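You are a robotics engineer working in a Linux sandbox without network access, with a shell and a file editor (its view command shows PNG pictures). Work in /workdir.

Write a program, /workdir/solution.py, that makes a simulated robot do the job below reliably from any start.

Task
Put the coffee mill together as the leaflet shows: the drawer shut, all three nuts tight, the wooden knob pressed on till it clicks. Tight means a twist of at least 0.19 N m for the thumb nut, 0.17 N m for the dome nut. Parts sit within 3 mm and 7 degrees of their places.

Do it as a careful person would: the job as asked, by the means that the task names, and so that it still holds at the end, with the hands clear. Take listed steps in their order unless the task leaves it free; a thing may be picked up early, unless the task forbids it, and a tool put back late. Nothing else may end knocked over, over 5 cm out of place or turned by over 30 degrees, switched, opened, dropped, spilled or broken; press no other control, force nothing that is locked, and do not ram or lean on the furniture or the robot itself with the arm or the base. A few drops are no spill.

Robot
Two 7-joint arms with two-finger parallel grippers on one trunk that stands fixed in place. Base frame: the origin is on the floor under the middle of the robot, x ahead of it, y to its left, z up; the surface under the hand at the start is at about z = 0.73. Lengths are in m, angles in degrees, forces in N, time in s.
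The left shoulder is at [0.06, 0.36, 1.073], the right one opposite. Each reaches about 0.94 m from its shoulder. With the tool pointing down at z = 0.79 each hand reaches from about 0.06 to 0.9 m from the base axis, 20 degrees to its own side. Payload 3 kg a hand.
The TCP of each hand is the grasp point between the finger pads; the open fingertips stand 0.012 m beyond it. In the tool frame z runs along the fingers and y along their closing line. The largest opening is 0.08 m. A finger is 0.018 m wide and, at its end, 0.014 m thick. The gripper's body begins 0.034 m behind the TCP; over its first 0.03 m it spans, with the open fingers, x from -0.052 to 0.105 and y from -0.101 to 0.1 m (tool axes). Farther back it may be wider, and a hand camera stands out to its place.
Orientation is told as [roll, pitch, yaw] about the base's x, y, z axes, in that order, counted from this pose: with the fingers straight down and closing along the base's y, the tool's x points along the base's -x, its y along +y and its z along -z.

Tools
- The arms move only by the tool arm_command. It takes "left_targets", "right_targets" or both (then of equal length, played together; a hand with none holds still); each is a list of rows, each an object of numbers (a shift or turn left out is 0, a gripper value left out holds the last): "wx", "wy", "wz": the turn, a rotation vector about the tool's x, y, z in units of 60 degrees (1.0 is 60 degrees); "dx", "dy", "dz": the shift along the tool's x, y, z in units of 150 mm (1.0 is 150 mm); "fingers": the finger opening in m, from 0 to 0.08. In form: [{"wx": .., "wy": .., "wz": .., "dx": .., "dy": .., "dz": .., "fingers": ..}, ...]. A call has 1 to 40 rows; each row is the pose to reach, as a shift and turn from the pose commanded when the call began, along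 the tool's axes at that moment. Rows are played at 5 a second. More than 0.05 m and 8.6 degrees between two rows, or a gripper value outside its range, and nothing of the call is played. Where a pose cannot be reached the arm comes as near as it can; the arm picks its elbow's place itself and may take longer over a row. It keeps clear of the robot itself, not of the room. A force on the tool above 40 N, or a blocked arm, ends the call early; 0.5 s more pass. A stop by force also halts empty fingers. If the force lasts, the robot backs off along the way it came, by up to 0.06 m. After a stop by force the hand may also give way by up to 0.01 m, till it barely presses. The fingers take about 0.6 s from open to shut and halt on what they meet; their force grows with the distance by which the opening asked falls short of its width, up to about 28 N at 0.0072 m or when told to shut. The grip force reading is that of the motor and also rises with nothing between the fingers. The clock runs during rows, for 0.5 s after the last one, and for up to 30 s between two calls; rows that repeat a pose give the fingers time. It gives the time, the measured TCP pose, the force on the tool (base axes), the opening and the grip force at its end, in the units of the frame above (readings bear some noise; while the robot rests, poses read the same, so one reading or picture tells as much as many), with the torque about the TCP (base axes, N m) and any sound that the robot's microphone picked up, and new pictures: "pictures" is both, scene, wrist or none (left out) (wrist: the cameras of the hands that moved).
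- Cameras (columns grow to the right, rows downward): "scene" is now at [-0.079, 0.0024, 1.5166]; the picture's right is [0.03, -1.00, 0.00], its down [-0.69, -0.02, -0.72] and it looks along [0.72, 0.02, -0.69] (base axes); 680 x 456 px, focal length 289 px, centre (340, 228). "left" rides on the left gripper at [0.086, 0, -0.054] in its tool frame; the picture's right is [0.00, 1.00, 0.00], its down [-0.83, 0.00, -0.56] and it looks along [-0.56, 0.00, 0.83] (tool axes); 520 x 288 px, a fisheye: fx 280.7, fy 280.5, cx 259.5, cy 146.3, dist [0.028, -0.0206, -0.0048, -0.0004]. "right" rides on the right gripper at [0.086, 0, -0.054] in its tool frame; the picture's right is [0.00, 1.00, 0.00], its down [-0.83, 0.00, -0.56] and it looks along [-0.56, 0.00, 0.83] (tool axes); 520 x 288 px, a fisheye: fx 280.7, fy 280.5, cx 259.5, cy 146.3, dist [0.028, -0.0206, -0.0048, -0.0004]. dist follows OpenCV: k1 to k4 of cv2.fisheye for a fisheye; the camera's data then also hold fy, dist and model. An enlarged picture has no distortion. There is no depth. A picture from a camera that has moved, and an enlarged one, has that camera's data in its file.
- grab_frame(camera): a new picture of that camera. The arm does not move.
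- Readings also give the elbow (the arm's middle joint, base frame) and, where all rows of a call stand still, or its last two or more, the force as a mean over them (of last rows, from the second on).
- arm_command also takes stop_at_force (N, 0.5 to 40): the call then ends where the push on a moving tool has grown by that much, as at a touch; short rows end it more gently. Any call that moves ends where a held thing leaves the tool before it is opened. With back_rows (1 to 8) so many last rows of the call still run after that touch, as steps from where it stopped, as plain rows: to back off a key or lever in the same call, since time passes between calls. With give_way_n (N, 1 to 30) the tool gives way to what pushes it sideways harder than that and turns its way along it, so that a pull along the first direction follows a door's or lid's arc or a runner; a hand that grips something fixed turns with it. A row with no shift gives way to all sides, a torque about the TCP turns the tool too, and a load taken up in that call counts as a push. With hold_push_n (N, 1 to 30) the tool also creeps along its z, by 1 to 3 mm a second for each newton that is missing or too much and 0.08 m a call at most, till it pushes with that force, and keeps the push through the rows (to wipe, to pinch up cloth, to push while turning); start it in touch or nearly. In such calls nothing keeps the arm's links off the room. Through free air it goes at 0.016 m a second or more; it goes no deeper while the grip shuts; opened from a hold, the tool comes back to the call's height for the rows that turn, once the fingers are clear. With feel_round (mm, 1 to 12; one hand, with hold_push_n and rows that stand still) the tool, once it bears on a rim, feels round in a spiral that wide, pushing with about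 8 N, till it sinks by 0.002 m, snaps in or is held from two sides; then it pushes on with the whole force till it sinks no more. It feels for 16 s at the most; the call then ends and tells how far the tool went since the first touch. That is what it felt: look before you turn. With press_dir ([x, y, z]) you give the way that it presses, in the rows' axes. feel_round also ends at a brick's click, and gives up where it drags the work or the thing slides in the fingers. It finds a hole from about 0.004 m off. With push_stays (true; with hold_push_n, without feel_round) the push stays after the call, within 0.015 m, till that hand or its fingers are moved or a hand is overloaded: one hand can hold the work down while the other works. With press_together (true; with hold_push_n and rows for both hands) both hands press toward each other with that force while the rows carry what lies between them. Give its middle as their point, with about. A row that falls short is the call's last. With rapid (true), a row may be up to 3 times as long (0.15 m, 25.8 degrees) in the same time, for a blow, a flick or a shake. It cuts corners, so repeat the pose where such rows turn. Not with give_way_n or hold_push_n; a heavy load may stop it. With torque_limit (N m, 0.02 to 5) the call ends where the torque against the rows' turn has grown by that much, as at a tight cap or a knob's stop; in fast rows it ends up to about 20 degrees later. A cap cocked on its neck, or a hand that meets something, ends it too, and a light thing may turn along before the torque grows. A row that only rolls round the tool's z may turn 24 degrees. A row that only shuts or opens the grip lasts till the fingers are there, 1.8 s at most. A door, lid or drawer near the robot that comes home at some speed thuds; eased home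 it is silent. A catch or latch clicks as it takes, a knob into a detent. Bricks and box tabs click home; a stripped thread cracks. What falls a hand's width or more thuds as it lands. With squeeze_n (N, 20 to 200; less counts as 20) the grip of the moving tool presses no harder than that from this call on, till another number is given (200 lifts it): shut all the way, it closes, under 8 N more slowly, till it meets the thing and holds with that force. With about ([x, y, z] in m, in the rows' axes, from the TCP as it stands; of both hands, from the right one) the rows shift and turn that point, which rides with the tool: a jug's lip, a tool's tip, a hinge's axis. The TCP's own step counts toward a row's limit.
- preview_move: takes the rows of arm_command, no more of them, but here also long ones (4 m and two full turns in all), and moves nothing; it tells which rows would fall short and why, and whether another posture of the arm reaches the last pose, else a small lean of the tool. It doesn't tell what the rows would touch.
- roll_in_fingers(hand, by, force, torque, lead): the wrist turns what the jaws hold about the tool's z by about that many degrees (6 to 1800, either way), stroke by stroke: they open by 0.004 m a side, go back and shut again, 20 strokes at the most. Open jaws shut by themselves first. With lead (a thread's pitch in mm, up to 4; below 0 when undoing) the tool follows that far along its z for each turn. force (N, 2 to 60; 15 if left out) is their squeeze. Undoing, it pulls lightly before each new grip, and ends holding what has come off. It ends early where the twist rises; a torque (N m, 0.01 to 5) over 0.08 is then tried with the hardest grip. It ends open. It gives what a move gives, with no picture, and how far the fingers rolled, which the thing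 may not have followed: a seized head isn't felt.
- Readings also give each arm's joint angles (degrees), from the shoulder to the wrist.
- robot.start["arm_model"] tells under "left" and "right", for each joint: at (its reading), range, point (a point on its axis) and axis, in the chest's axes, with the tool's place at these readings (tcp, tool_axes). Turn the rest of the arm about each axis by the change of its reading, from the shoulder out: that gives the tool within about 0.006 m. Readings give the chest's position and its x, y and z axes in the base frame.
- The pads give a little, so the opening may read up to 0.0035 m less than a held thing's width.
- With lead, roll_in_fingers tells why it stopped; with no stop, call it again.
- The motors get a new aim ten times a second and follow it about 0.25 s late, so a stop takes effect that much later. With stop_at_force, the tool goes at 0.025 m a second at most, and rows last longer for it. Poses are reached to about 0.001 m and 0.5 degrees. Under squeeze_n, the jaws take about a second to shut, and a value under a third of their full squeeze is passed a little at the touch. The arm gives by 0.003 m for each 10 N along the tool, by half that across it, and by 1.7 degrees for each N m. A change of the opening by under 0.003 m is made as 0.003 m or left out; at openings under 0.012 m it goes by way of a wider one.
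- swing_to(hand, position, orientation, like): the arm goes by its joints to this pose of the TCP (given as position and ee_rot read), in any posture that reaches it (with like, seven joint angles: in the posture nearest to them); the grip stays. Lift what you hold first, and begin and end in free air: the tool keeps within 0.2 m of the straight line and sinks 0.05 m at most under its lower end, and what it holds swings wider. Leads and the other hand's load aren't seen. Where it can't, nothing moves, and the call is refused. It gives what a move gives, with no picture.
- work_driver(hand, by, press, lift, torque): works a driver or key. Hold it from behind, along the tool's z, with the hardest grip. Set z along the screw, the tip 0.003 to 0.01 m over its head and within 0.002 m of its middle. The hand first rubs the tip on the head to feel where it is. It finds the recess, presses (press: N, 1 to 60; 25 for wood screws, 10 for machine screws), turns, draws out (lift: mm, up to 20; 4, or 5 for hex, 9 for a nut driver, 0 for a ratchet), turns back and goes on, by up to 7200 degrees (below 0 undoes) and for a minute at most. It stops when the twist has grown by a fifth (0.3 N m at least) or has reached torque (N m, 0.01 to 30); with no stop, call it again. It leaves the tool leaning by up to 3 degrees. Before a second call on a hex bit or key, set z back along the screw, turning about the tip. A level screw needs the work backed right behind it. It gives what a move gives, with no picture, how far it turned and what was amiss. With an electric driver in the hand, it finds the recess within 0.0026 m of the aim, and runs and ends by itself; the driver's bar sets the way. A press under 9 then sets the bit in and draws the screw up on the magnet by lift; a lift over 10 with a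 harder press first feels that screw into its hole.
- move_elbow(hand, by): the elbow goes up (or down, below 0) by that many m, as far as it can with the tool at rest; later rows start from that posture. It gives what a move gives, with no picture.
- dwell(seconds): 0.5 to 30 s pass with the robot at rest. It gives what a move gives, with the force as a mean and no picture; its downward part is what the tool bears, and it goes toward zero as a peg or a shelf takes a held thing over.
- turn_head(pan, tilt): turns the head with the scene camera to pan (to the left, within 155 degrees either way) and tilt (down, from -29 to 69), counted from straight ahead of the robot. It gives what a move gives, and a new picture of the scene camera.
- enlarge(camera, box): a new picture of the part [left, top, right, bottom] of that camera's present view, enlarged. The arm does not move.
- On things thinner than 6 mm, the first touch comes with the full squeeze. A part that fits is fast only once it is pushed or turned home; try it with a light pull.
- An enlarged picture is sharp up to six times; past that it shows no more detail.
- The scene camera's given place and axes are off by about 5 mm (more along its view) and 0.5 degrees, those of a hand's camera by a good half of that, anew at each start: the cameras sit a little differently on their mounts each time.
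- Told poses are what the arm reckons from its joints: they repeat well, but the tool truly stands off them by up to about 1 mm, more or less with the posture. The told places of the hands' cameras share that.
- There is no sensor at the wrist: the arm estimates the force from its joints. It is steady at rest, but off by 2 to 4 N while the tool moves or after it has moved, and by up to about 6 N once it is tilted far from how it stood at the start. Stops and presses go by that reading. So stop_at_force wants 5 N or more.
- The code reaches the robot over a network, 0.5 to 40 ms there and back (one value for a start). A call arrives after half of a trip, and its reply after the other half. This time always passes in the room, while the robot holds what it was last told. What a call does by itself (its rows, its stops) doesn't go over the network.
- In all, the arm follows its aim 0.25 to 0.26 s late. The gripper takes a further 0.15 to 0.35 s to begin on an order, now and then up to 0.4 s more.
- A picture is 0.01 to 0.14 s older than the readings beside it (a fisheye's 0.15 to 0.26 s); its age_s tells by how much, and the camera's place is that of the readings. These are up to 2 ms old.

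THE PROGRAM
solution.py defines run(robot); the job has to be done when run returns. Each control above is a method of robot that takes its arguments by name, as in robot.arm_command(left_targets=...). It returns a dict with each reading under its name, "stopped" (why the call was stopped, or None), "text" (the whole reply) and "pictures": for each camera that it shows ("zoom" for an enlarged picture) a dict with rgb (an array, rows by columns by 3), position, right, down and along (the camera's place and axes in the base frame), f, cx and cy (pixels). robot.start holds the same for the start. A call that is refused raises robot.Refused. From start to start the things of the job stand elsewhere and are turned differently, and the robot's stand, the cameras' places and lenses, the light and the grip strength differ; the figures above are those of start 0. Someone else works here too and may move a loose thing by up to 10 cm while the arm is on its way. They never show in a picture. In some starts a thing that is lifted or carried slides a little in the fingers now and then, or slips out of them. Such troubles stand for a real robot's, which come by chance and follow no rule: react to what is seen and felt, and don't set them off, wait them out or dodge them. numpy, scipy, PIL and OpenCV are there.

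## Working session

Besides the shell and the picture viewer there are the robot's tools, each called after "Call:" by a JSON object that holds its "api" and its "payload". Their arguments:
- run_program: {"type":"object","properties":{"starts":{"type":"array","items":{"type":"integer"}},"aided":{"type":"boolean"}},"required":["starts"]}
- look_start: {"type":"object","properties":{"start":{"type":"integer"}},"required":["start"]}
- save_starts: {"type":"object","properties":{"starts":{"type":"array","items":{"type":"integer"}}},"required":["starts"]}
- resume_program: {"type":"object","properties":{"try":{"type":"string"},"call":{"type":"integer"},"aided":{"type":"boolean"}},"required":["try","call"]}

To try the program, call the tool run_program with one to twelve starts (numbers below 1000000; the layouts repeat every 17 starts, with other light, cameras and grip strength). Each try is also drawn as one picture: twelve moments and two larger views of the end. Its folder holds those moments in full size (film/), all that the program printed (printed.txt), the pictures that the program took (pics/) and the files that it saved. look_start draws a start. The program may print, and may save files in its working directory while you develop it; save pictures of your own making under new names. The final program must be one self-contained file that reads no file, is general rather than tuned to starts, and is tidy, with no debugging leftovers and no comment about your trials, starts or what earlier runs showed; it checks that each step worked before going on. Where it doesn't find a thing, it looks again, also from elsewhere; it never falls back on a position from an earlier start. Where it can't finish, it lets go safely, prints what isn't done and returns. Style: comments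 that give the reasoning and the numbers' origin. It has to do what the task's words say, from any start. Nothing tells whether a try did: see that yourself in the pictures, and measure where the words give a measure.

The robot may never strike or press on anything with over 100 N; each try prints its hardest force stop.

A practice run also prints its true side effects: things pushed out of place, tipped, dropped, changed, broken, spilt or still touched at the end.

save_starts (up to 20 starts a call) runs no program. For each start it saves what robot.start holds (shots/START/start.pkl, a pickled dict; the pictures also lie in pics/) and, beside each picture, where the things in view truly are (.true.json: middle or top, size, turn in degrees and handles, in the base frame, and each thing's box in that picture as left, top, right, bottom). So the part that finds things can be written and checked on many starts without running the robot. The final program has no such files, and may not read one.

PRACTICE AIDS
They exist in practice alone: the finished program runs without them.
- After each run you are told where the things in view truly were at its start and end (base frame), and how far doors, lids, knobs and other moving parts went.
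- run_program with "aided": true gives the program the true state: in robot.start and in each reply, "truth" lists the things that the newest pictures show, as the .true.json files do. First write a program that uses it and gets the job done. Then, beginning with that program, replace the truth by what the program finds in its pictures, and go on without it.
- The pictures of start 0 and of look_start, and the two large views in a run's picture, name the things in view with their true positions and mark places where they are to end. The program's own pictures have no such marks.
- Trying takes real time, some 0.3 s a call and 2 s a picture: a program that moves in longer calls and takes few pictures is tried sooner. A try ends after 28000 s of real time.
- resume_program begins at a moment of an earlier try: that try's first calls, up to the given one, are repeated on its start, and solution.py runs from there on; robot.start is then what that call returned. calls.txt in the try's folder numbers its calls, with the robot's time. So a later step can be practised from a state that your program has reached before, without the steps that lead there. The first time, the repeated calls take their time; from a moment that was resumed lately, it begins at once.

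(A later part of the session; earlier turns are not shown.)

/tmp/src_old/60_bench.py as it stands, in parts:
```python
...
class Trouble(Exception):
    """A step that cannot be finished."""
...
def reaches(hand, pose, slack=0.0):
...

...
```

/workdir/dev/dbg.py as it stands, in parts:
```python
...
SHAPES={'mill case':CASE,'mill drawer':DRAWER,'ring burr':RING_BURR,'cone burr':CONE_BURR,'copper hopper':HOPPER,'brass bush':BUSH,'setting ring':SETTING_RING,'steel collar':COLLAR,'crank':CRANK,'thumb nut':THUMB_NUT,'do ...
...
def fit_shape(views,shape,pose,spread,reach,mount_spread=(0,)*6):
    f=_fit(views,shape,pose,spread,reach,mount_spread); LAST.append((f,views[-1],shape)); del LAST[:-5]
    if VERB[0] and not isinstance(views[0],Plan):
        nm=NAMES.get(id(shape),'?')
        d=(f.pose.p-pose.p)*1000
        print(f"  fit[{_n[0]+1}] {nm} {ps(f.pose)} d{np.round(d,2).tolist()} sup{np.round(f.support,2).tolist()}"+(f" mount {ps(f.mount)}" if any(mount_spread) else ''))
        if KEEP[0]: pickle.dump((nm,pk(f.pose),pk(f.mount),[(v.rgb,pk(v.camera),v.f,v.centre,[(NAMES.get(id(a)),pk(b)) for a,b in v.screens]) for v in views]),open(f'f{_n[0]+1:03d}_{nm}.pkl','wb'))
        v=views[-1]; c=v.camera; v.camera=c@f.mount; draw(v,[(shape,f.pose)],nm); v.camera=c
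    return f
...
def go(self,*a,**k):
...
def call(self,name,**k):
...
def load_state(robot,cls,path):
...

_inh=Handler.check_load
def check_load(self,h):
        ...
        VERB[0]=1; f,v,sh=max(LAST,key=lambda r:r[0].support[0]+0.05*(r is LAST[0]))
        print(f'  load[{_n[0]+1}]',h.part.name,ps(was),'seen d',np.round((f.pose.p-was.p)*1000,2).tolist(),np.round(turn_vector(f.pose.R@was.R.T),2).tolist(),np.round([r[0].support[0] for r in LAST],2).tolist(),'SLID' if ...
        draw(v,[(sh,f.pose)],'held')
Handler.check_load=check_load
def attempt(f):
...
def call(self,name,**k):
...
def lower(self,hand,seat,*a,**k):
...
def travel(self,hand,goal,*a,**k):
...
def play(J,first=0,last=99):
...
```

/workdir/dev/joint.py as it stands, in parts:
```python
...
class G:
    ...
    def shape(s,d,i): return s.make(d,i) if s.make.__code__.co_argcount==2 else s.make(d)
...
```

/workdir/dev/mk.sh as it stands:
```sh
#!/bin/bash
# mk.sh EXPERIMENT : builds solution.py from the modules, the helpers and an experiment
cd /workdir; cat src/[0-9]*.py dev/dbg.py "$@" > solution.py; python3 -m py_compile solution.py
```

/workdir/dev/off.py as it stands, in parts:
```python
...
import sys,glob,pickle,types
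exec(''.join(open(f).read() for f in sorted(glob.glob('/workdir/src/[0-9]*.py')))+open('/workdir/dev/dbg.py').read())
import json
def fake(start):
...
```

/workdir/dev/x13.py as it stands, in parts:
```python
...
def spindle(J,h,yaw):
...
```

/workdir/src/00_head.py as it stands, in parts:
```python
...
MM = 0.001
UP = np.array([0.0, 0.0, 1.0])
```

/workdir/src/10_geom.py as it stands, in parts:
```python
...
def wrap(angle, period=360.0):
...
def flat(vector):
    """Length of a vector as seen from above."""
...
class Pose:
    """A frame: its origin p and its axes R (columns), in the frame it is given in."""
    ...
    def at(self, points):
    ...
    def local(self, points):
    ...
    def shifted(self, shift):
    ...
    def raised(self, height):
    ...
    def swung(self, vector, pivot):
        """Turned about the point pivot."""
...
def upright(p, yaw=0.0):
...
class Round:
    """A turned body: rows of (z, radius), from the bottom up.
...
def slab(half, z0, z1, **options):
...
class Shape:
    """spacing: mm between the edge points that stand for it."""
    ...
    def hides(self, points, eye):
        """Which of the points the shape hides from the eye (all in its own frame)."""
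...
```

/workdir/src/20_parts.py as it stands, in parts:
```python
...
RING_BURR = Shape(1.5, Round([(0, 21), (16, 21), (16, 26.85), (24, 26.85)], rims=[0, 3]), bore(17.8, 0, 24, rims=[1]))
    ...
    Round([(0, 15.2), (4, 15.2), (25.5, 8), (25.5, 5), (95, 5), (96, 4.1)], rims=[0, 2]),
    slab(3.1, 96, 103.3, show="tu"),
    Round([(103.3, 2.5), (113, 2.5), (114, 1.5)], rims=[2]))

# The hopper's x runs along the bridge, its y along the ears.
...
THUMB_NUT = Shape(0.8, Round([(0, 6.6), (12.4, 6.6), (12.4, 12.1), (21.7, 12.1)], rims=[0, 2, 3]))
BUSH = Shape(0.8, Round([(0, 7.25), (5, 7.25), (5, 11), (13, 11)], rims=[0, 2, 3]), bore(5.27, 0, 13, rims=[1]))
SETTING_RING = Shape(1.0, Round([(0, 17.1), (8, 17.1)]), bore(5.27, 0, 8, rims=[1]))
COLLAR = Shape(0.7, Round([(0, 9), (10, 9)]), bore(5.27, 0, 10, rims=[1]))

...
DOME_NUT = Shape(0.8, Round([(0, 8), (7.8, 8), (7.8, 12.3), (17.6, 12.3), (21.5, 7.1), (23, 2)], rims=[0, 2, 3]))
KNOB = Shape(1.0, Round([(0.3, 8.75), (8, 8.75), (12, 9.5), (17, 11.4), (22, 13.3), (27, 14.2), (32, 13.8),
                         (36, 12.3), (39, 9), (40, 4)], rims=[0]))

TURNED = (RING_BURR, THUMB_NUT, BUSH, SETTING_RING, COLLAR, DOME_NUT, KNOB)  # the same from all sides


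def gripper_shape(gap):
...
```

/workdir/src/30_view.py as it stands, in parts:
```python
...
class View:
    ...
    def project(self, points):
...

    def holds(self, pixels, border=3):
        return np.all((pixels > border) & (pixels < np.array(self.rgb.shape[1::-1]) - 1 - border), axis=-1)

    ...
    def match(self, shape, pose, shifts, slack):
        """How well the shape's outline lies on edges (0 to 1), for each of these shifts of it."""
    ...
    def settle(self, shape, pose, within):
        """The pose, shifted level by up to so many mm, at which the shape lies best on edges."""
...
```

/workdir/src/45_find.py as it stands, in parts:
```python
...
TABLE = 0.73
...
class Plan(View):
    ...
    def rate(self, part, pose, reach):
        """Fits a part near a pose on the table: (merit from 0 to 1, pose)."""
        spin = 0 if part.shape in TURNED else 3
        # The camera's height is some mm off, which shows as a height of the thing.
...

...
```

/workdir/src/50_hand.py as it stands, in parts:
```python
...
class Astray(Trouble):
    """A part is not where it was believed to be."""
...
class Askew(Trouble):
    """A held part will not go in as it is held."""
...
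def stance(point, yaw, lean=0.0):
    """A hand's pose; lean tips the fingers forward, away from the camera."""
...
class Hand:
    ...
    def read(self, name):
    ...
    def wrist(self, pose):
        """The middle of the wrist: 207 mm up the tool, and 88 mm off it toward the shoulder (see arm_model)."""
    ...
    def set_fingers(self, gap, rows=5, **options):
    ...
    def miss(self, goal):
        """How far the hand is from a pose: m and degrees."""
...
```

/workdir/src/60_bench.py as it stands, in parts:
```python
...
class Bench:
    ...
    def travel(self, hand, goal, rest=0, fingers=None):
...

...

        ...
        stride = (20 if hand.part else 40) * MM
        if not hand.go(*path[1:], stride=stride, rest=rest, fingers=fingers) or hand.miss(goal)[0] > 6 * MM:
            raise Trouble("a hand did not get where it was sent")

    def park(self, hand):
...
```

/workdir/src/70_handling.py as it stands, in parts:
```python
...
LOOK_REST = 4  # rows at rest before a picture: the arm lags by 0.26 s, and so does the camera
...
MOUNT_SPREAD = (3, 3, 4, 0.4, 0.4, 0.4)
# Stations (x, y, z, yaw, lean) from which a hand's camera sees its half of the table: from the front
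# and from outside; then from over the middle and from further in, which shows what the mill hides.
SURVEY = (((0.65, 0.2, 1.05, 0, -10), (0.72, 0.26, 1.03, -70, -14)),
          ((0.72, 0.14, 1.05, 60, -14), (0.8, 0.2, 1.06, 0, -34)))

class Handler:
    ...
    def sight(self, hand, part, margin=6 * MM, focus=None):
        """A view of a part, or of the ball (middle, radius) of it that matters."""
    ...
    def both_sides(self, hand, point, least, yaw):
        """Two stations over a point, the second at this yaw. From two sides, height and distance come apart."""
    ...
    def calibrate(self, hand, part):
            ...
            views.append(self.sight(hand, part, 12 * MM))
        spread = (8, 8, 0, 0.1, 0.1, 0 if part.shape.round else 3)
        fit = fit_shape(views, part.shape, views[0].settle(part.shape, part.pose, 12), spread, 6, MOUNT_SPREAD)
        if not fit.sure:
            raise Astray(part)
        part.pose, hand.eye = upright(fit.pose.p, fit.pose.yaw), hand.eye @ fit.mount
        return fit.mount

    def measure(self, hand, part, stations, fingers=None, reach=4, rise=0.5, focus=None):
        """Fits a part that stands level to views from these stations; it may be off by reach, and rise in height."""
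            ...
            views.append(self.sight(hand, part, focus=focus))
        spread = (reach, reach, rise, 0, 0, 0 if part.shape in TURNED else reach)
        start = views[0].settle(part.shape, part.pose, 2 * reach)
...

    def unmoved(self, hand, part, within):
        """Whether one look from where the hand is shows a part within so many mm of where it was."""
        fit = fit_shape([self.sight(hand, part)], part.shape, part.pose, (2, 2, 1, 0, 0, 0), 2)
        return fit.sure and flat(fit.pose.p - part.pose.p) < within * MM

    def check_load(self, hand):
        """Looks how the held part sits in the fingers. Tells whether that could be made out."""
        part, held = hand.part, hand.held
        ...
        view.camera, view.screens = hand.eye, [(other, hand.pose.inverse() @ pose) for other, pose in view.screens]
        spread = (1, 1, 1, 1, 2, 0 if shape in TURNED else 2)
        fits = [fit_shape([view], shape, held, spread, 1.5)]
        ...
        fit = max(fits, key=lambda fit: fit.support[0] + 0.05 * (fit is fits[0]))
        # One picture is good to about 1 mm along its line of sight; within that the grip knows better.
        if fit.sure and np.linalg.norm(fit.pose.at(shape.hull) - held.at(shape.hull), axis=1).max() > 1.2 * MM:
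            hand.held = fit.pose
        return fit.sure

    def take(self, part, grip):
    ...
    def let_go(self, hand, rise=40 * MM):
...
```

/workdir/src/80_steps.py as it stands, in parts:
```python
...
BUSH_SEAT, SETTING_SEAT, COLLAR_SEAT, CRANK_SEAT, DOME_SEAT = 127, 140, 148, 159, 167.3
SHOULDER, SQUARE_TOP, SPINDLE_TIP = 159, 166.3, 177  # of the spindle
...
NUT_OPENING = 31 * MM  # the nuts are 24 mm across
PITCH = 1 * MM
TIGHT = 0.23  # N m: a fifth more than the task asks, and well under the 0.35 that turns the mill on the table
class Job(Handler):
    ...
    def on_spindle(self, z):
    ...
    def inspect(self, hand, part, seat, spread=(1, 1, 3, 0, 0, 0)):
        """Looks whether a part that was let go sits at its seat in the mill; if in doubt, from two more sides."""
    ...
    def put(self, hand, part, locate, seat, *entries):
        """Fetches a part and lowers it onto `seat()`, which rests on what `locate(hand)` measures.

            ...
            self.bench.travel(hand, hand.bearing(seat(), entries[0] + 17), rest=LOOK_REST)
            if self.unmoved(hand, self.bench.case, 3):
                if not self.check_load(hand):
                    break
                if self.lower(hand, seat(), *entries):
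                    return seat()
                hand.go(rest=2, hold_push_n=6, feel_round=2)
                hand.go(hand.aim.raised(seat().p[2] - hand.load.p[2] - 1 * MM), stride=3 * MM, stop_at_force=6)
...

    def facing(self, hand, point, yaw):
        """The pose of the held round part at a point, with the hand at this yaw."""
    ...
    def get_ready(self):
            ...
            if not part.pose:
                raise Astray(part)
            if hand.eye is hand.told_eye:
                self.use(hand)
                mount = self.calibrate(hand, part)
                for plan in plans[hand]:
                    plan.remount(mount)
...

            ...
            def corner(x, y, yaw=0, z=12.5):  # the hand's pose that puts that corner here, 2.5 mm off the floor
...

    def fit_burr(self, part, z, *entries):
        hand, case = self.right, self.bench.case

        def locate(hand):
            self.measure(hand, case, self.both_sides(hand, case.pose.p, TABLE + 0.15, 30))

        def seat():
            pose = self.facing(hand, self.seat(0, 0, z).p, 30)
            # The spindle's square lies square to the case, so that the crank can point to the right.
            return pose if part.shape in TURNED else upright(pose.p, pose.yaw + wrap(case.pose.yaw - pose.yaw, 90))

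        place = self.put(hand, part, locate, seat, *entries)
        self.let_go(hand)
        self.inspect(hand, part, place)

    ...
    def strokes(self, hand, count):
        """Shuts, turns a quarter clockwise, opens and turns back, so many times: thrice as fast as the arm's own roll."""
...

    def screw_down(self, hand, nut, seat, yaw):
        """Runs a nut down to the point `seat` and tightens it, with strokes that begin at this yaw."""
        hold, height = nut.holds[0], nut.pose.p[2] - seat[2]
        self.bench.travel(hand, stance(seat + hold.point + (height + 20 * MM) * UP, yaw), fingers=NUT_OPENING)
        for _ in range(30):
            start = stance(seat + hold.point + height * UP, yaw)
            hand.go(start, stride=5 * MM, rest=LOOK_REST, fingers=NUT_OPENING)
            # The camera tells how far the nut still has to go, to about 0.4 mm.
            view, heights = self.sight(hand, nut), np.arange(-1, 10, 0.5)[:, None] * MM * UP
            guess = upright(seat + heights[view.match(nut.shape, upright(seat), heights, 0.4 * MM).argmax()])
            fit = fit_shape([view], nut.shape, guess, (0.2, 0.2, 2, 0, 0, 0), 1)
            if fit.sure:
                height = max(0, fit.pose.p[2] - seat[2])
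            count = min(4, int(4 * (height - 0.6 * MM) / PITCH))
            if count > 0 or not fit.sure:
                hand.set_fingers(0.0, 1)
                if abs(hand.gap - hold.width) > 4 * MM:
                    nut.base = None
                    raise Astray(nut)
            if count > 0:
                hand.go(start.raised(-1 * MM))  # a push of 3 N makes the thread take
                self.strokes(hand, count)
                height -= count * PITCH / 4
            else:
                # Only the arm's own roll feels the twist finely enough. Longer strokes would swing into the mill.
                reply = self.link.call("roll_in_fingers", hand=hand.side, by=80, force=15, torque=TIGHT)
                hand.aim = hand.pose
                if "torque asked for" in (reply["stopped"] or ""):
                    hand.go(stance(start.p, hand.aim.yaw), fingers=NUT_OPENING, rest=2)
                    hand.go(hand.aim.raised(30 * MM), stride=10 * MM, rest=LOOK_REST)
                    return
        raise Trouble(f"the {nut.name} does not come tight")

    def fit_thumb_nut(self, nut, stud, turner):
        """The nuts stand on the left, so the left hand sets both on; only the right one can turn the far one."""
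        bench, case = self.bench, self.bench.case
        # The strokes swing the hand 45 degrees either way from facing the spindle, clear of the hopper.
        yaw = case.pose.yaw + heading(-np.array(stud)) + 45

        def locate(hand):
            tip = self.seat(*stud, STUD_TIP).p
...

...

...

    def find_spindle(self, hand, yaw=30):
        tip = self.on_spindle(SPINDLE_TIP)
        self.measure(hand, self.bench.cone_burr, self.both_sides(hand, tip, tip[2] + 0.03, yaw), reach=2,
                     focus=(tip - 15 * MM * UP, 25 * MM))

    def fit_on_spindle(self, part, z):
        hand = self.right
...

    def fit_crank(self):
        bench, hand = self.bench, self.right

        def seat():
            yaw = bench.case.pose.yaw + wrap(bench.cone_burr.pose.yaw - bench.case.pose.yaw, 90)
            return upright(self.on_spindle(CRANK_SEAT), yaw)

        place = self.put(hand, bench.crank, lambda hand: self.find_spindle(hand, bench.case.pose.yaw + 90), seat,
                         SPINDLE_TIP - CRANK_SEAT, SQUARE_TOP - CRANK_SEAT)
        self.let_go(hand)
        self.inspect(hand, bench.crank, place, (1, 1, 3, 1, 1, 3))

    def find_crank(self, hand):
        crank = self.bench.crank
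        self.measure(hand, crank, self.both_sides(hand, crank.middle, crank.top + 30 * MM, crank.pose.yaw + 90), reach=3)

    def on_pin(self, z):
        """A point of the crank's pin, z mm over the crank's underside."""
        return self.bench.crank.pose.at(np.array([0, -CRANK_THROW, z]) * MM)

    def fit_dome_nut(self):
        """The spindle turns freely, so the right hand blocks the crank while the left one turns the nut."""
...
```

```bash
cd /workdir; rm -rf /tmp/src_bak3; cp -r src /tmp/src_bak3; python3 - <<'E'
import re
def sub(f,a,b,n=1):
    s=open(f).read(); assert s.count(a)>=1,(f,a); 
    if n==1: assert s.count(a)==1,(f,a,s.count(a))
    open(f,'w').write(s.replace(a,b))
P='src/20_parts.py'
sub(P,"""    slab(3.1, 96, 103.3, show="tu"),
    Round([(103.3, 2.5), (113, 2.5), (114, 1.5)], rims=[2]))
""","""    Round([(96, 3.6), (103.3, 3.6)], rims=[], outline=False),
    Round([(103.3, 2.5), (113, 2.5), (114, 1.5)], rims=[2]))
# The square for the crank, near the top of the cone burr's spindle.
SQUARE = Shape(0.35, slab(3.1, 96, 102.8), Round([(102.8, 2.5), (114, 2.5)], rims=[], outline=False))
""")
sub(P,"TURNED = (RING_BURR, THUMB_NUT, BUSH, SETTING_RING, COLLAR, DOME_NUT, KNOB)  # the same from all sides\n\n","")
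sub(P,"COLLAR = Shape(0.7, Round([(0, 9), (10, 9)])","COLLAR = Shape(0.7, Round([(0, 8.9), (9.8, 8.9)])")
sub('src/45_find.py',"0 if part.shape in TURNED else 3","0 if part.shape.round else 3")
V='src/30_view.py'
sub(V,"""    def holds(self, pixels""","""    def across(self, shape, pose, other):
        \"\"\"How far two poses of a shape differ across the line of sight; along it, one view is 3 mm off at times.\"\"\"
        points = pose.at(shape.hull)
        pixels = self.project(points) - self.project(other.at(shape.hull))
        return float(np.max(np.linalg.norm(pixels, axis=1) * self.camera.local(points)[:, 2]) / self.f)

    def holds(self, pixels""")
H='src/70_handling.py'
sub(H,"((0.72, 0.14, 1.05, 60, -14), (0.8, 0.2, 1.06, 0, -34)))","((0.72, 0.14, 1.05, 60, -14), (0.82, 0.18, 1.04, -170, -20)))")
sub(H,"then from over the middle and from further in, which shows what the mill hides.","then from inside and from behind, which shows what the mill hides.")
sub(H,"""        spread = (8, 8, 0, 0.1, 0.1, 0 if part.shape.round else 3)
        fit = fit_shape(views, part.shape, views[0].settle(part.shape, part.pose, 12), spread, 6, MOUNT_SPREAD)
        if not fit.sure:
            raise Astray(part)
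        part.pose, hand.eye = upright(fit.pose.p, fit.pose.yaw), hand.eye @ fit.mount
        return fit.mount
""","""        # A first guess: the camera's error shifts the part by the same way in the hand's frame in all views.
        seen = [view.settle(part.shape, part.pose, 14).p[:2] - part.pose.p[:2] for view in views]
        shares = [np.c_[np.eye(2), (view.camera.R @ hand.eye.R.T)[:2, :2]] for view in views]
        shift, error = np.linalg.lstsq(np.vstack(shares), np.concatenate(seen), rcond=None)[0].reshape(2, 2)
        rough = Pose(hand.eye.R.T @ [*-error, 0])
        for view in views:
            view.camera = view.camera @ rough
        spread = (4, 4, 0, 0.1, 0.1, 0 if part.shape.round else 3)
        fit = fit_shape(views, part.shape, part.pose.shifted([*shift, 0]), spread, 4, MOUNT_SPREAD)
        if not fit.sure:
            raise Astray(part)
        part.pose, hand.eye = upright(fit.pose.p, fit.pose.yaw), hand.eye @ rough @ fit.mount
        return rough @ fit.mount
""")
sub(H,"0 if part.shape in TURNED else reach)","0 if part.shape.round else reach)")
sub(H,"""            raise Astray(part)
        part.pose = fit.pose

    def unmoved""","""            raise Astray(part)
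        part.pose = fit.pose
        return views

    def unmoved""")
sub(H,"""        fit = fit_shape([self.sight(hand, part)], part.shape, part.pose, (2, 2, 1, 0, 0, 0), 2)
        return fit.sure and flat(fit.pose.p - part.pose.p) < within * MM
""","""        view = self.sight(hand, part)
        fit = fit_shape([view], part.shape, part.pose, (2, 2, 1, 0, 0, 0 if part.shape.round else 1), 2)
        return fit.sure and view.across(part.shape, fit.pose, part.pose) < within * MM
""")
sub(H,'''    def check_load(self, hand):
        """Looks how the held part sits in the fingers. Tells whether that could be made out."""''','''    def slid(self, hand):
        """Looks whether the held part has slid in the fingers, and if so, notes how it sits now."""''')
sub(H,"0 if shape in TURNED else 2)","0 if shape.round else 2)")
sub(H,"""        # One picture is good to about 1 mm along its line of sight; within that the grip knows better.
        if fit.sure and np.linalg.norm(fit.pose.at(shape.hull) - held.at(shape.hull), axis=1).max() > 1.2 * MM:
            hand.held = fit.pose
        return fit.sure
""","""        # The picture and the grip agree to 0.4 mm, and to half a degree more for a long part.
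        if fit.sure and view.across(shape, fit.pose, held) > 0.8 * MM + 0.015 * shape.radius:
            hand.held = fit.pose
        return hand.held is not held
""")
sub(H,"        self.check_load(hand)\n        self.lower(hand, pose)","        self.slid(hand)\n        self.lower(hand, pose)")
B='src/60_bench.py'
sub(B,"""        if not hand.go(*path[1:], stride=stride, rest=rest, fingers=fingers) or hand.miss(goal)[0] > 6 * MM:
            raise Trouble("a hand did not get where it was sent")
""","""        for poses in path[1:], [goal]:  # after a wide turn of the wrist the arm may need a second go
            if not hand.go(*poses, stride=stride, rest=rest, fingers=fingers):
                break
            if hand.miss(goal)[0] < 6 * MM:
                return
            if hand.miss(goal)[0] > 20 * MM:
                break
        raise Trouble("a hand did not get where it was sent")
""")
S='src/80_steps.py'
sub(S,"""            if self.unmoved(hand, self.bench.case, 3):
                if not self.check_load(hand):
                    break
                if self.lower(hand, seat(), *entries):
                    return seat()
""","""            if not self.unmoved(hand, self.bench.case, 3):
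                self.find_case(hand)
            elif self.slid(hand):  # one picture does not tell its new place finely enough
                break
            else:
                if self.lower(hand, seat(), *entries):
                    return seat()
""")
sub(S,"""            if not self.check_load(hand):
                raise Askew(hand)
            hand.go(corner(-69""","""            self.slid(hand)
            hand.go(corner(-69""")
sub(S,"""    def fit_burr(self, part, z, *entries):
        hand, case = self.right, self.bench.case

        def locate(hand):
            self.measure(hand, case, self.both_sides(hand, case.pose.p, TABLE + 0.15, 30))

        def seat():
            pose = self.facing(hand, self.seat(0, 0, z).p, 30)
            # The spindle's square lies square to the case, so that the crank can point to the right.
            return pose if part.shape in TURNED else upright(pose.p, pose.yaw + wrap(case.pose.yaw - pose.yaw, 90))

        place = self.put(hand, part, locate, seat, *entries)
""","""    def find_case(self, hand):
        case = self.bench.case
        self.measure(hand, case, self.both_sides(hand, case.pose.p, TABLE + 0.15, -30 * hand.outward))

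    def fit_burr(self, part, z, *entries):
        hand = self.right
        place = self.put(hand, part, self.find_case, lambda: self.facing(hand, self.seat(0, 0, z).p, 30), *entries)
""")
s=open(S).read()
a=s.index("    def screw_down"); b=s.index("    def fit_thumb_nut")
s=s[:a]+'''    def screw_down(self, hand, nut, seat, yaw):
        """Runs a nut down to the point `seat` and tightens it, with strokes that begin at this yaw."""
        hold, height = nut.holds[0], nut.pose.p[2] - seat[2]
        self.bench.travel(hand, stance(seat + hold.point + (height + 20 * MM) * UP, yaw), fingers=NUT_OPENING)
        for _ in range(14):
            start = stance(seat + hold.point + height * UP, yaw)
            hand.go(start, stride=5 * MM, rest=LOOK_REST, fingers=NUT_OPENING)
            view, heights = self.sight(hand, nut), np.arange(-1, 10, 0.5)[:, None] * MM * UP
            guess = upright(seat + heights[view.match(nut.shape, upright(seat), heights, 0.4 * MM).argmax()])
            fit = fit_shape([view], nut.shape, guess, (0.2, 0.2, 2, 0, 0, 0), 1)
            if fit.sure:
                height = max(0, fit.pose.p[2] - seat[2])
                nut.pose = upright(seat + height * UP)
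            # The camera tells the nut's height to 1 mm. Plain strokes on a seated nut would turn the whole mill.
            count = min(4, int(4 * (height - 1.7 * MM) / PITCH))
            hand.set_fingers(0.0, 1)
            if abs(hand.gap - hold.width) > 4 * MM:
                nut.base = None
                raise Astray(nut)
            if count < 1:
                break
            hand.go(start.raised(-1 * MM))  # a push of 3 N makes the thread take
            self.strokes(hand, count)
            height -= count * PITCH / 4
        else:
            raise Trouble(f"the {nut.name} does not take its thread")
        for _ in range(18):
            # Only the arm's own roll feels the twist finely enough. Longer strokes would swing into the mill.
            reply = self.link.call("roll_in_fingers", hand=hand.side, by=80, force=15, torque=TIGHT)
            hand.aim = hand.pose
            if "torque asked for" in (reply["stopped"] or ""):
                nut.pose = upright(seat)
                hand.go(stance(start.p, hand.aim.yaw), fingers=NUT_OPENING, rest=2)
                hand.go(hand.aim.raised(30 * MM), stride=10 * MM, rest=LOOK_REST)
                return
            if not self.unmoved(hand, self.bench.case, 5):
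                raise Astray(self.bench.case)
            height = max(0, height - PITCH * 80 / 360)
            hand.go(stance(seat + hold.point + height * UP, hand.aim.yaw), fingers=NUT_OPENING, rest=1)
            hand.go(stance(hand.aim.p, yaw), rest=1)
        raise Trouble(f"the {nut.name} does not come tight")

'''+s[b:]
a=s.index("    def find_spindle"); b=s.index("    def fit_on_spindle")
s=s[:a]+'''    def find_spindle(self, hand, yaw=30):
        tip = self.on_spindle(SPINDLE_TIP)
        return self.measure(hand, self.bench.cone_burr, self.both_sides(hand, tip, tip[2] + 0.03, yaw), reach=2,
                            focus=(tip - 15 * MM * UP, 25 * MM))

'''+s[b:]
a=s.index("    def fit_crank"); b=s.index("    def find_crank")
s=s[:a]+'''    def fit_crank(self):
        """The crank goes on whichever way the spindle's square happens to face, and is then turned to the right."""
        case, cone, crank, hand = self.bench.case, self.bench.cone_burr, self.bench.crank, self.right

        def locate(hand):
            views = self.find_spindle(hand, case.pose.yaw + 90)
            for yaws in range(0, 90, 10), None:
                starts = [upright(cone.pose.p, yaw) for yaw in yaws] if yaws else [cone.pose]
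                fits = [fit_shape(views, SQUARE, start, (0.3, 0.3, 0.5, 0, 0, 20), 0.8) for start in starts]
                cone.pose = max(fits, key=lambda fit: sum(fit.support)).pose

        def seat():
            return upright(self.on_spindle(CRANK_SEAT), case.pose.yaw + wrap(cone.pose.yaw - case.pose.yaw, 90))

        place = self.put(hand, crank, locate, seat, SPINDLE_TIP - CRANK_SEAT, SQUARE_TOP - CRANK_SEAT)
        swing = wrap(case.pose.yaw - place.yaw)
        hand.go(*(hand.aim.swung(UP * angle, place.p) for angle in np.linspace(0, swing, 2 + int(abs(swing) / 3))))
        self.let_go(hand)
        self.inspect(hand, crank, upright(place.p, case.pose.yaw), (1, 1, 3, 1, 1, 3))

'''+s[b:]
open(S,'w').write(s)
D='dev/dbg.py'
sub(D,"_inh=Handler.check_load","_inh=Handler.slid")
sub(D,"Handler.check_load=check_load","Handler.slid=check_load")
sub(D,"'SLID' if h.held is not was else '',","f'across {v.across(sh,f.pose,was)*1000:.2f}','SLID' if h.held is not was else '',")
sub(D,"if VERB[0] and not isinstance(views[0],Plan):","if VERB[0] and not isinstance(views[0],Plan) and not (shape is SQUARE and pose.yaw%10<1e-6):")
E
grep -n "TURNED\|check_load" src/*.py dev/dbg.py; cat > /tmp/t.py <<'E'
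exec(open('/workdir/dev/off.py').read())
J=Job(fake(0))
for h in J.hands:
    for st in sum(SURVEY,()):
        x,y,z,yaw,lean=st; p=stance([x,y*h.outward,z],yaw*h.outward,lean)
        print(h.side,st,h.reaches(p),round(float(np.linalg.norm(h.wrist(p)-h.shoulder)),3),np.round(p.at(h.eye.p),2))
print([ (n,s.round) for n,s in SHAPES.items()])
E
OMP_NUM_THREADS=1 python3 /tmp/t.py
```

```text
dev/dbg.py:82:def check_load(self,h):
dev/dbg.py:89:Handler.slid=check_load
left (0.65, 0.2, 1.05, 0, -10) True 0.593 [0.57 0.2  1.12]
left (0.72, 0.26, 1.03, -70, -14) True 0.629 [0.7  0.33 1.1 ]
left (0.72, 0.14, 1.05, 60, -14) True 0.646 [0.69 0.08 1.12]
left (0.82, 0.18, 1.04, -170, -20) True 0.647 [0.88 0.19 1.12]
right (0.65, 0.2, 1.05, 0, -10) True 0.593 [ 0.57 -0.2   1.12]
right (0.72, 0.26, 1.03, -70, -14) True 0.629 [ 0.7  -0.33  1.1 ]
right (0.72, 0.14, 1.05, 60, -14) True 0.646 [ 0.68 -0.08  1.12]
right (0.82, 0.18, 1.04, -170, -20) True 0.647 [ 0.88 -0.19  1.12]
[('mill case', False), ('mill drawer', False), ('ring burr', True), ('cone burr', True), ('copper hopper', False), ('brass bush', True), ('setting ring', True), ('steel collar', True), ('crank', False), ('thumb nut', True), ('dome nut', True), ('wooden knob', True)]
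```

```bash
cd /workdir; grep -E "RECOVER|== state" runs/030_start15/printed.txt | head -14; cat > dev/x16.py <<'E'
def run(robot):
    KEEP[0]=0; play(load_state(robot,Job,'/workdir/runs/030_start15/state_10.pkl'),11)
E
dev/mk.sh dev/x16.py
```

```text
== state 0 call 54 t 108.2 cpu 43
== state 1 call 86 t 166.8 cpu 50
== state 2 call 112 t 205.5 cpu 51
== state 3 call 141 t 256.0 cpu 53
== state 4 call 169 t 298.7 cpu 54
== state 5 call 204 t 346.1 cpu 56
== state 6 call 242 t 411.4 cpu 59
== state 7 call 321 t 603.7 cpu 62
== state 8 call 406 t 793.5 cpu 66
== state 9 call 432 t 838.4 cpu 68
== state 10 call 471 t 892.9 cpu 69
  RECOVER t914 call 484
  RECOVER t964 call 525
  RECOVER t1015 call 567
```

Call:
{"api": "resume_program", "payload": {"try": "030_start15", "call": 471, "aided": true}}

```text
start 15: the program ran to its end; ended at 1129 s after 192 calls; force stops 0; side effects: none; picture: runs/031_start15/film.png
truly, at the start (base frame, m): mill case middle [0.785, 0.012, 0.78], turned -89.0 degrees; mill drawer middle [0.661, 0.169, 0.753], turned -92.0 degrees; ring burr middle [0.631, -0.159, 0.742], turned -71.0 degrees; cone burr middle [0.645, -0.338, 0.787], turned -79.0 degrees; copper hopper middle [0.833, 0.21, 0.753], turned -97.0 degrees; brass bush middle [0.759, -0.093, 0.736], turned -109.0 degrees; setting ring middle [0.713, -0.262, 0.734], turned -68.0 degrees; steel collar middle [0.722, -0.352, 0.735], turned -103.0 degrees; crank middle [0.792, -0.224, 0.743], turned -114.0 degrees; thumb nut middle [0.606, 0.298, 0.741], turned -95.0 degrees; thumb nut middle [0.698, 0.326, 0.741], turned -65.0 degrees; dome nut middle [0.795, -0.338, 0.741], turned -121.0 degrees; wooden knob middle [0.902, -0.199, 0.75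], turned -71.0 degrees
truly, at the end (base frame, m): mill case middle [0.65, 0.04, 0.78], turned -91.0 degrees; mill drawer middle [0.629, 0.04, 0.763], turned -91.0 degrees; ring burr middle [0.65, 0.04, 0.811], turned -61.0 degrees; cone burr middle [0.65, 0.04, 0.85], turned -85.0 degrees; copper hopper middle [0.65, 0.04, 0.838], turned 134.0 degrees; brass bush middle [0.65, 0.04, 0.863], turned -72.0 degrees; setting ring middle [0.65, 0.039, 0.874], turned -63.0 degrees; steel collar middle [0.65, 0.039, 0.883], turned -103.0 degrees; crank middle [0.654, -0.007, 0.894], turned -85.0 degrees; thumb nut middle [0.699, -0.01, 0.831], turned 99.0 degrees; thumb nut middle [0.601, 0.091, 0.831], turned -56.0 degrees; dome nut middle [0.795, -0.338, 0.741], turned -121.0 degrees; wooden knob middle [0.902, -0.199, 0.75], turned -71.0 degrees; black lead middle [0.656, 0.534, 0.732]; black plug middle [0.778, 0.486, 0.736], turned -90.0 degrees; leaflet middle [1.053, 0.061, 0.863], turned -91.0 degrees
                                                                                                                                                                                                                                                                                                                                                                                                                                                                                                                                                                                                                                                                                                                                                                                                                                                                                                                                                                                                                                                                                                                                                                                                                                                                                                                                                                                                                              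                                                                                                                                                                                                                                                                                                                                                                                                                                                                                                                                                                                                                                                                                                                                                                                                                                                                                                                             
SUMMARY False #11:893 #12:940 [the crank does not sit in its place] [the crank was not where it should be] [the crank was not where it should be] [the crank was not where it should be] Astray('the crank was not where it should be')
```

```bash
cd /workdir; cat runs/031_start15/printed.txt | cut -c1-220 | grep -v '^ *$' | head -60; ls runs/031_start15 | grep '^v' | tr '\n' ' '
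```

```text
#11 fitting the steel collar
  elbow right [0.24, -0.17, 1.27] -> [0.25, -0.18, 1.27] 1.0s
  fit[1] cone (650.62,39.67,792.81 r[0.0, 0.0, 3.76]) d[-0.07, -0.13, -0.12] sup[0.88, 0.71]
  fit[2] cone (650.62,39.67,792.81 r[0.0, 0.0, 3.76]) d[-0.07, -0.13, -0.12] sup[0.88, 0.71]
  take steel collar right t901 (721.63,-352.47,743.50 r[0.0, 0.0, 30.65])
  fit[3] collar (722.03,-352.86,729.81 r[0.0, 0.0, 0.0]) d[-0.61, 0.61, -0.19] sup[0.99, 0.97]
  fit[4] collar (722.03,-352.86,729.81 r[0.0, 0.0, 0.0]) d[0.39, -0.39, -0.19] sup[0.99, 0.98]
  fit[5] collar (723.35,-352.22,728.97 r[0.0, 0.0, 0.0]) d[1.32, 0.65, -0.84] sup[0.97]
  taken gap 0.0167 43.4
  fit[6] case (650.50,39.60,729.19 r[0.0, 0.0, -0.89]) d[-0.03, 0.19, -0.3] sup[1.0]
  load[7] steel collar (-0.24,0.05,-12.99 r[0.12, 0.19, -30.8]) seen d [1.79, -0.25, -0.52] [-0.34, -0.36, 0.0] [1.0, 1.0, 1.0] across 0.82  gap 0.0167
  lowered steel collar: -0.30 above, F [-0.4, -0.3, 3.4]
  fit[8] collar (650.43,39.50,878.34 r[0.0, 0.0, -0.8]) d[-0.19, -0.17, 0.53] sup[0.92]
   T steel collar [0.65, 0.04, 0.883] yaw -12.0 tilt 0 [0.878, 0.888]
   T mill case [0.65, 0.04, 0.78] yaw -1.0 tilt 0 [0.73, 0.831]
== state 11 call 503 t 940.3 cpu 3
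#12 fitting the crank
  fit[9] cone (650.76,39.75,793.08 r[0.0, 0.0, 3.76]) d[0.14, 0.07, 0.28] sup[0.81, 0.89]
  fit[10] cone (650.76,39.75,793.08 r[0.0, 0.0, 3.76]) d[0.14, 0.07, 0.28] sup[0.81, 0.89]
  fit[11] ? (650.69,39.66,793.26 r[0.0, 0.0, 8.04]) d[-0.07, -0.09, 0.18] sup[0.69, 0.81]
  fit[12] ? (650.68,39.67,793.30 r[0.0, 0.0, 8.5]) d[-0.08, -0.08, 0.21] sup[0.68, 0.83]
  fit[13] ? (651.08,39.79,793.07 r[0.0, 0.0, 23.22]) d[0.32, 0.04, -0.02] sup[0.53, 0.52]
  fit[14] ? (650.80,39.51,793.02 r[0.0, 0.0, 66.03]) d[0.04, -0.24, -0.07] sup[0.51, 0.41]
  fit[15] ? (650.69,39.66,793.28 r[0.0, 0.0, 8.24]) d[0.0, -0.01, -0.01] sup[0.67, 0.82]
  take crank right t947 (800.73,-203.72,743.50 r[0.0, 0.0, 65.66])
  fit[16] crank (810.44,-183.54,729.68 r[0.0, 0.0, -23.73]) d[-1.35, 0.14, -0.32] sup[0.92]
  fit[17] crank (810.43,-183.54,729.68 r[0.0, 0.0, -23.73]) d[0.64, 0.14, -0.32] sup[0.92]
  fit[18] crank (810.62,-183.35,729.54 r[0.0, 0.0, -23.75]) d[0.18, 0.19, -0.14] sup[0.94]
  taken gap 0.0182 43.8
  fit[19] case (650.98,39.75,729.10 r[0.0, 0.0, -0.83]) d[0.45, 0.34, -0.39] sup[0.83]
  load[20] crank (22.13,-0.15,-13.16 r[-0.1, -0.1, -90.33]) seen d [-0.13, -0.03, -0.11] [0.02, 0.61, 0.17] [0.85, 0.85, 0.84] across 0.59  gap 0.0182
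  lowered crank: -0.97 above, F [-0.1, -0.3, -0.3]
  fit[21] crank (650.78,39.62,888.43 r[0.0, -0.07, -1.21]) d[0.09, -0.04, -0.86] sup[0.39]
  fit[22] crank (651.26,38.50,886.83 r[0.5, -0.02, 0.27]) d[0.58, -1.17, -2.46] sup[0.37, 0.31]
the crank does not sit in its place; trying again
  RECOVER t989 call 535
  fit[24] cone (651.26,37.65,793.42 r[0.0, 0.0, 8.24]) d[0.58, -0.01, 0.14] sup[0.83, 0.93]
  fit[25] cone (651.26,37.66,793.41 r[0.0, 0.0, 8.24]) d[0.57, -2.01, 0.13] sup[0.87, 0.95]
  fit[26] ? (650.99,37.44,793.49 r[0.0, 0.0, 7.38]) d[-0.27, -0.21, 0.08] sup[0.56, 0.85]
  fit[27] ? (650.98,37.42,793.48 r[0.0, 0.0, 7.08]) d[-0.28, -0.24, 0.07] sup[0.53, 0.86]
  fit[28] ? (650.82,37.91,793.46 r[0.0, 0.0, 23.14]) d[-0.44, 0.26, 0.05] sup[0.61, 0.52]
  fit[29] ? (651.33,37.67,794.15 r[0.0, 0.0, 67.68]) d[0.07, 0.01, 0.74] sup[0.72, 0.62]
  fit[30] ? (651.34,37.24,793.20 r[0.0, 0.0, 89.35]) d[-0.0, -0.01, -0.0] sup[0.59, 0.76]
  take crank right t1002 (650.40,17.67,902.78 r[0.0, 0.0, 89.25])
  fit[31] crank (656.43,34.74,889.33 r[0.0, 0.0, -0.25]) d[-0.26, 0.07, 0.04] sup[0.33]
  fit[32] crank (651.35,36.88,889.21 r[0.0, 0.0, -0.6]) d[0.66, -2.79, -0.07] sup[0.41]
the crank was not where it should be; trying again
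  RECOVER t1005 call 548
   T crank [0.654, -0.007, 0.894] yaw 5.0 tilt 11 [0.87, 0.917]
  survey t1031 []
  fit[38] cone (651.34,37.66,793.33 r[0.0, 0.0, 89.2]) d[1.06, -0.29, -0.38] sup[0.68, 0.97]
  fit[39] cone (651.34,37.66,793.33 r[0.0, 0.0, 89.2]) d[1.06, -0.29, -0.38] sup[0.68, 0.97]
  fit[40] ? (650.90,37.54,793.48 r[0.0, 0.0, 5.2]) d[-0.45, -0.12, 0.15] sup[0.78, 0.84]
  fit[41] ? (650.82,36.69,793.88 r[0.0, 0.0, 3.38]) d[-0.52, -0.97, 0.55] sup[0.93, 0.75]
  fit[42] ? (651.01,36.93,793.80 r[0.0, 0.0, 27.65]) d[-0.33, -0.74, 0.47] sup[0.74, 0.5]
  fit[43] ? (651.24,37.90,794.24 r[0.0, 0.0, 63.9]) d[-0.1, 0.23, 0.92] sup[0.8, 0.58]
  fit[44] ? (650.81,36.63,793.82 r[0.0, 0.0, 2.83]) d[-0.02, -0.07, -0.06] sup[0.93, 0.7]
  take crank right t1042 (649.29,18.38,903.29 r[0.0, 0.0, 89.1])
  elbow right [0.3, -0.28, 1.28] -> [0.27, -0.23, 1.29] 1.5s
  fit[45] crank (657.68,38.91,889.77 r[0.0, 0.0, -1.54]) d[1.04, 0.53, -0.02] sup[0.34]
v001_cone.jpg v002_cone.jpg v003_collar.jpg v004_collar.jpg v005_collar.jpg v006_case.jpg v007_held.jpg v008_collar.jpg v009_cone.jpg v010_cone.jpg v011_?.jpg v012_?.jpg v013_?.jpg v014_?.jpg v015_?.jpg v016_crank.jpg v017_crank.jpg v018_crank.jpg v019_case.jpg v020_held.jpg v021_crank.jpg v022_crank.jpg v023_recover.jpg v024_cone.jpg v025_cone.jpg v026_?.jpg v027_?.jpg v028_?.jpg v029_?.jpg v030_?.jpg v031_crank.jpg v032_crank.jpg v033_recover.jpg v034_plan.jpg v035_plan.jpg v036_plan.jpg v037_plan.jpg v038_cone.jpg v039_cone.jpg v040_?.jpg v041_?.jpg v042_?.jpg v043_?.jpg v044_?.jpg v045_crank.jpg v046_crank.jpg v047_recover.jpg v048_plan.jpg v049_plan.jpg v050_plan.jpg v051_plan.jpg v052_cone.jpg v053_cone.jpg v054_?.jpg v055_?.jpg v056_?.jpg v057_?.jpg v058_?.jpg v059_crank.jpg v060_crank.jpg v061_recover.jpg v062_plan.jpg v063_plan.jpg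 v064_plan.jpg v065_plan.jpg v066_cone.jpg v067_cone.jpg v068_?.jpg v069_?.jpg v070_?.jpg v071_?.jpg v072_?.jpg v073_crank.jpg v074_crank.jpg v075_fail.jpg v076_end.jpg 
```

```bash
cd /workdir; R=runs/031_start15; python3 dev/sheet.py 3 500 $R/v020_held.jpg $R/v021_crank.jpg $R/v022_crank.jpg $R/v023_recover.jpg $R/v024_cone.jpg $R/v076_end.jpg; tail -18 $R/printed.txt | cut -c1-150 | grep "  T"; ls start0/pics; ls pics | head -50
```

```text
   T crank [0.654, -0.007, 0.894] yaw 5.0 tilt 11 [0.87, 0.917]
   T setting ring [0.65, 0.039, 0.874] yaw 27.0 tilt 0 [0.87, 0.878]
   T ring burr [0.65, 0.04, 0.811] yaw 29.0 tilt 0 [0.799, 0.823]
   T dome nut [0.795, -0.338, 0.741] yaw -31.0 tilt 0 [0.73, 0.753]
   T brass bush [0.65, 0.04, 0.863] yaw 18.0 tilt 0 [0.857, 0.87]
   T steel collar [0.65, 0.039, 0.883] yaw -13.0 tilt 0 [0.878, 0.888]
   T mill case [0.65, 0.04, 0.78] yaw -1.0 tilt 0 [0.73, 0.831]
   T copper hopper [0.65, 0.04, 0.838] yaw 224.0 tilt 0 [0.815, 0.862]
   T cone burr [0.65, 0.04, 0.85] yaw 5.0 tilt 1 [0.793, 0.907]
   T wooden knob [0.902, -0.199, 0.75] yaw 19.0 tilt 0 [0.73, 0.77]
   T mill drawer [0.629, 0.04, 0.763] yaw -1.0 tilt 0 [0.74, 0.786]
   T thumb nut [0.699, -0.01, 0.831] yaw 189.0 tilt 0 [0.82, 0.842]
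   T thumb nut [0.601, 0.091, 0.831] yaw 34.0 tilt 0 [0.82, 0.842]
000_left.json
000_left.png
000_right.json
000_right.png
000_scene.json
000_scene.png
a.png
all_scene.png
b.png
c2.png
sheet.png
v001_c.jpg
v002_c.jpg
v003_c.jpg
v004_c.jpg
v005_c.jpg
v006_c.jpg
v007_c.jpg
v008_c.jpg
v009_c.jpg
```

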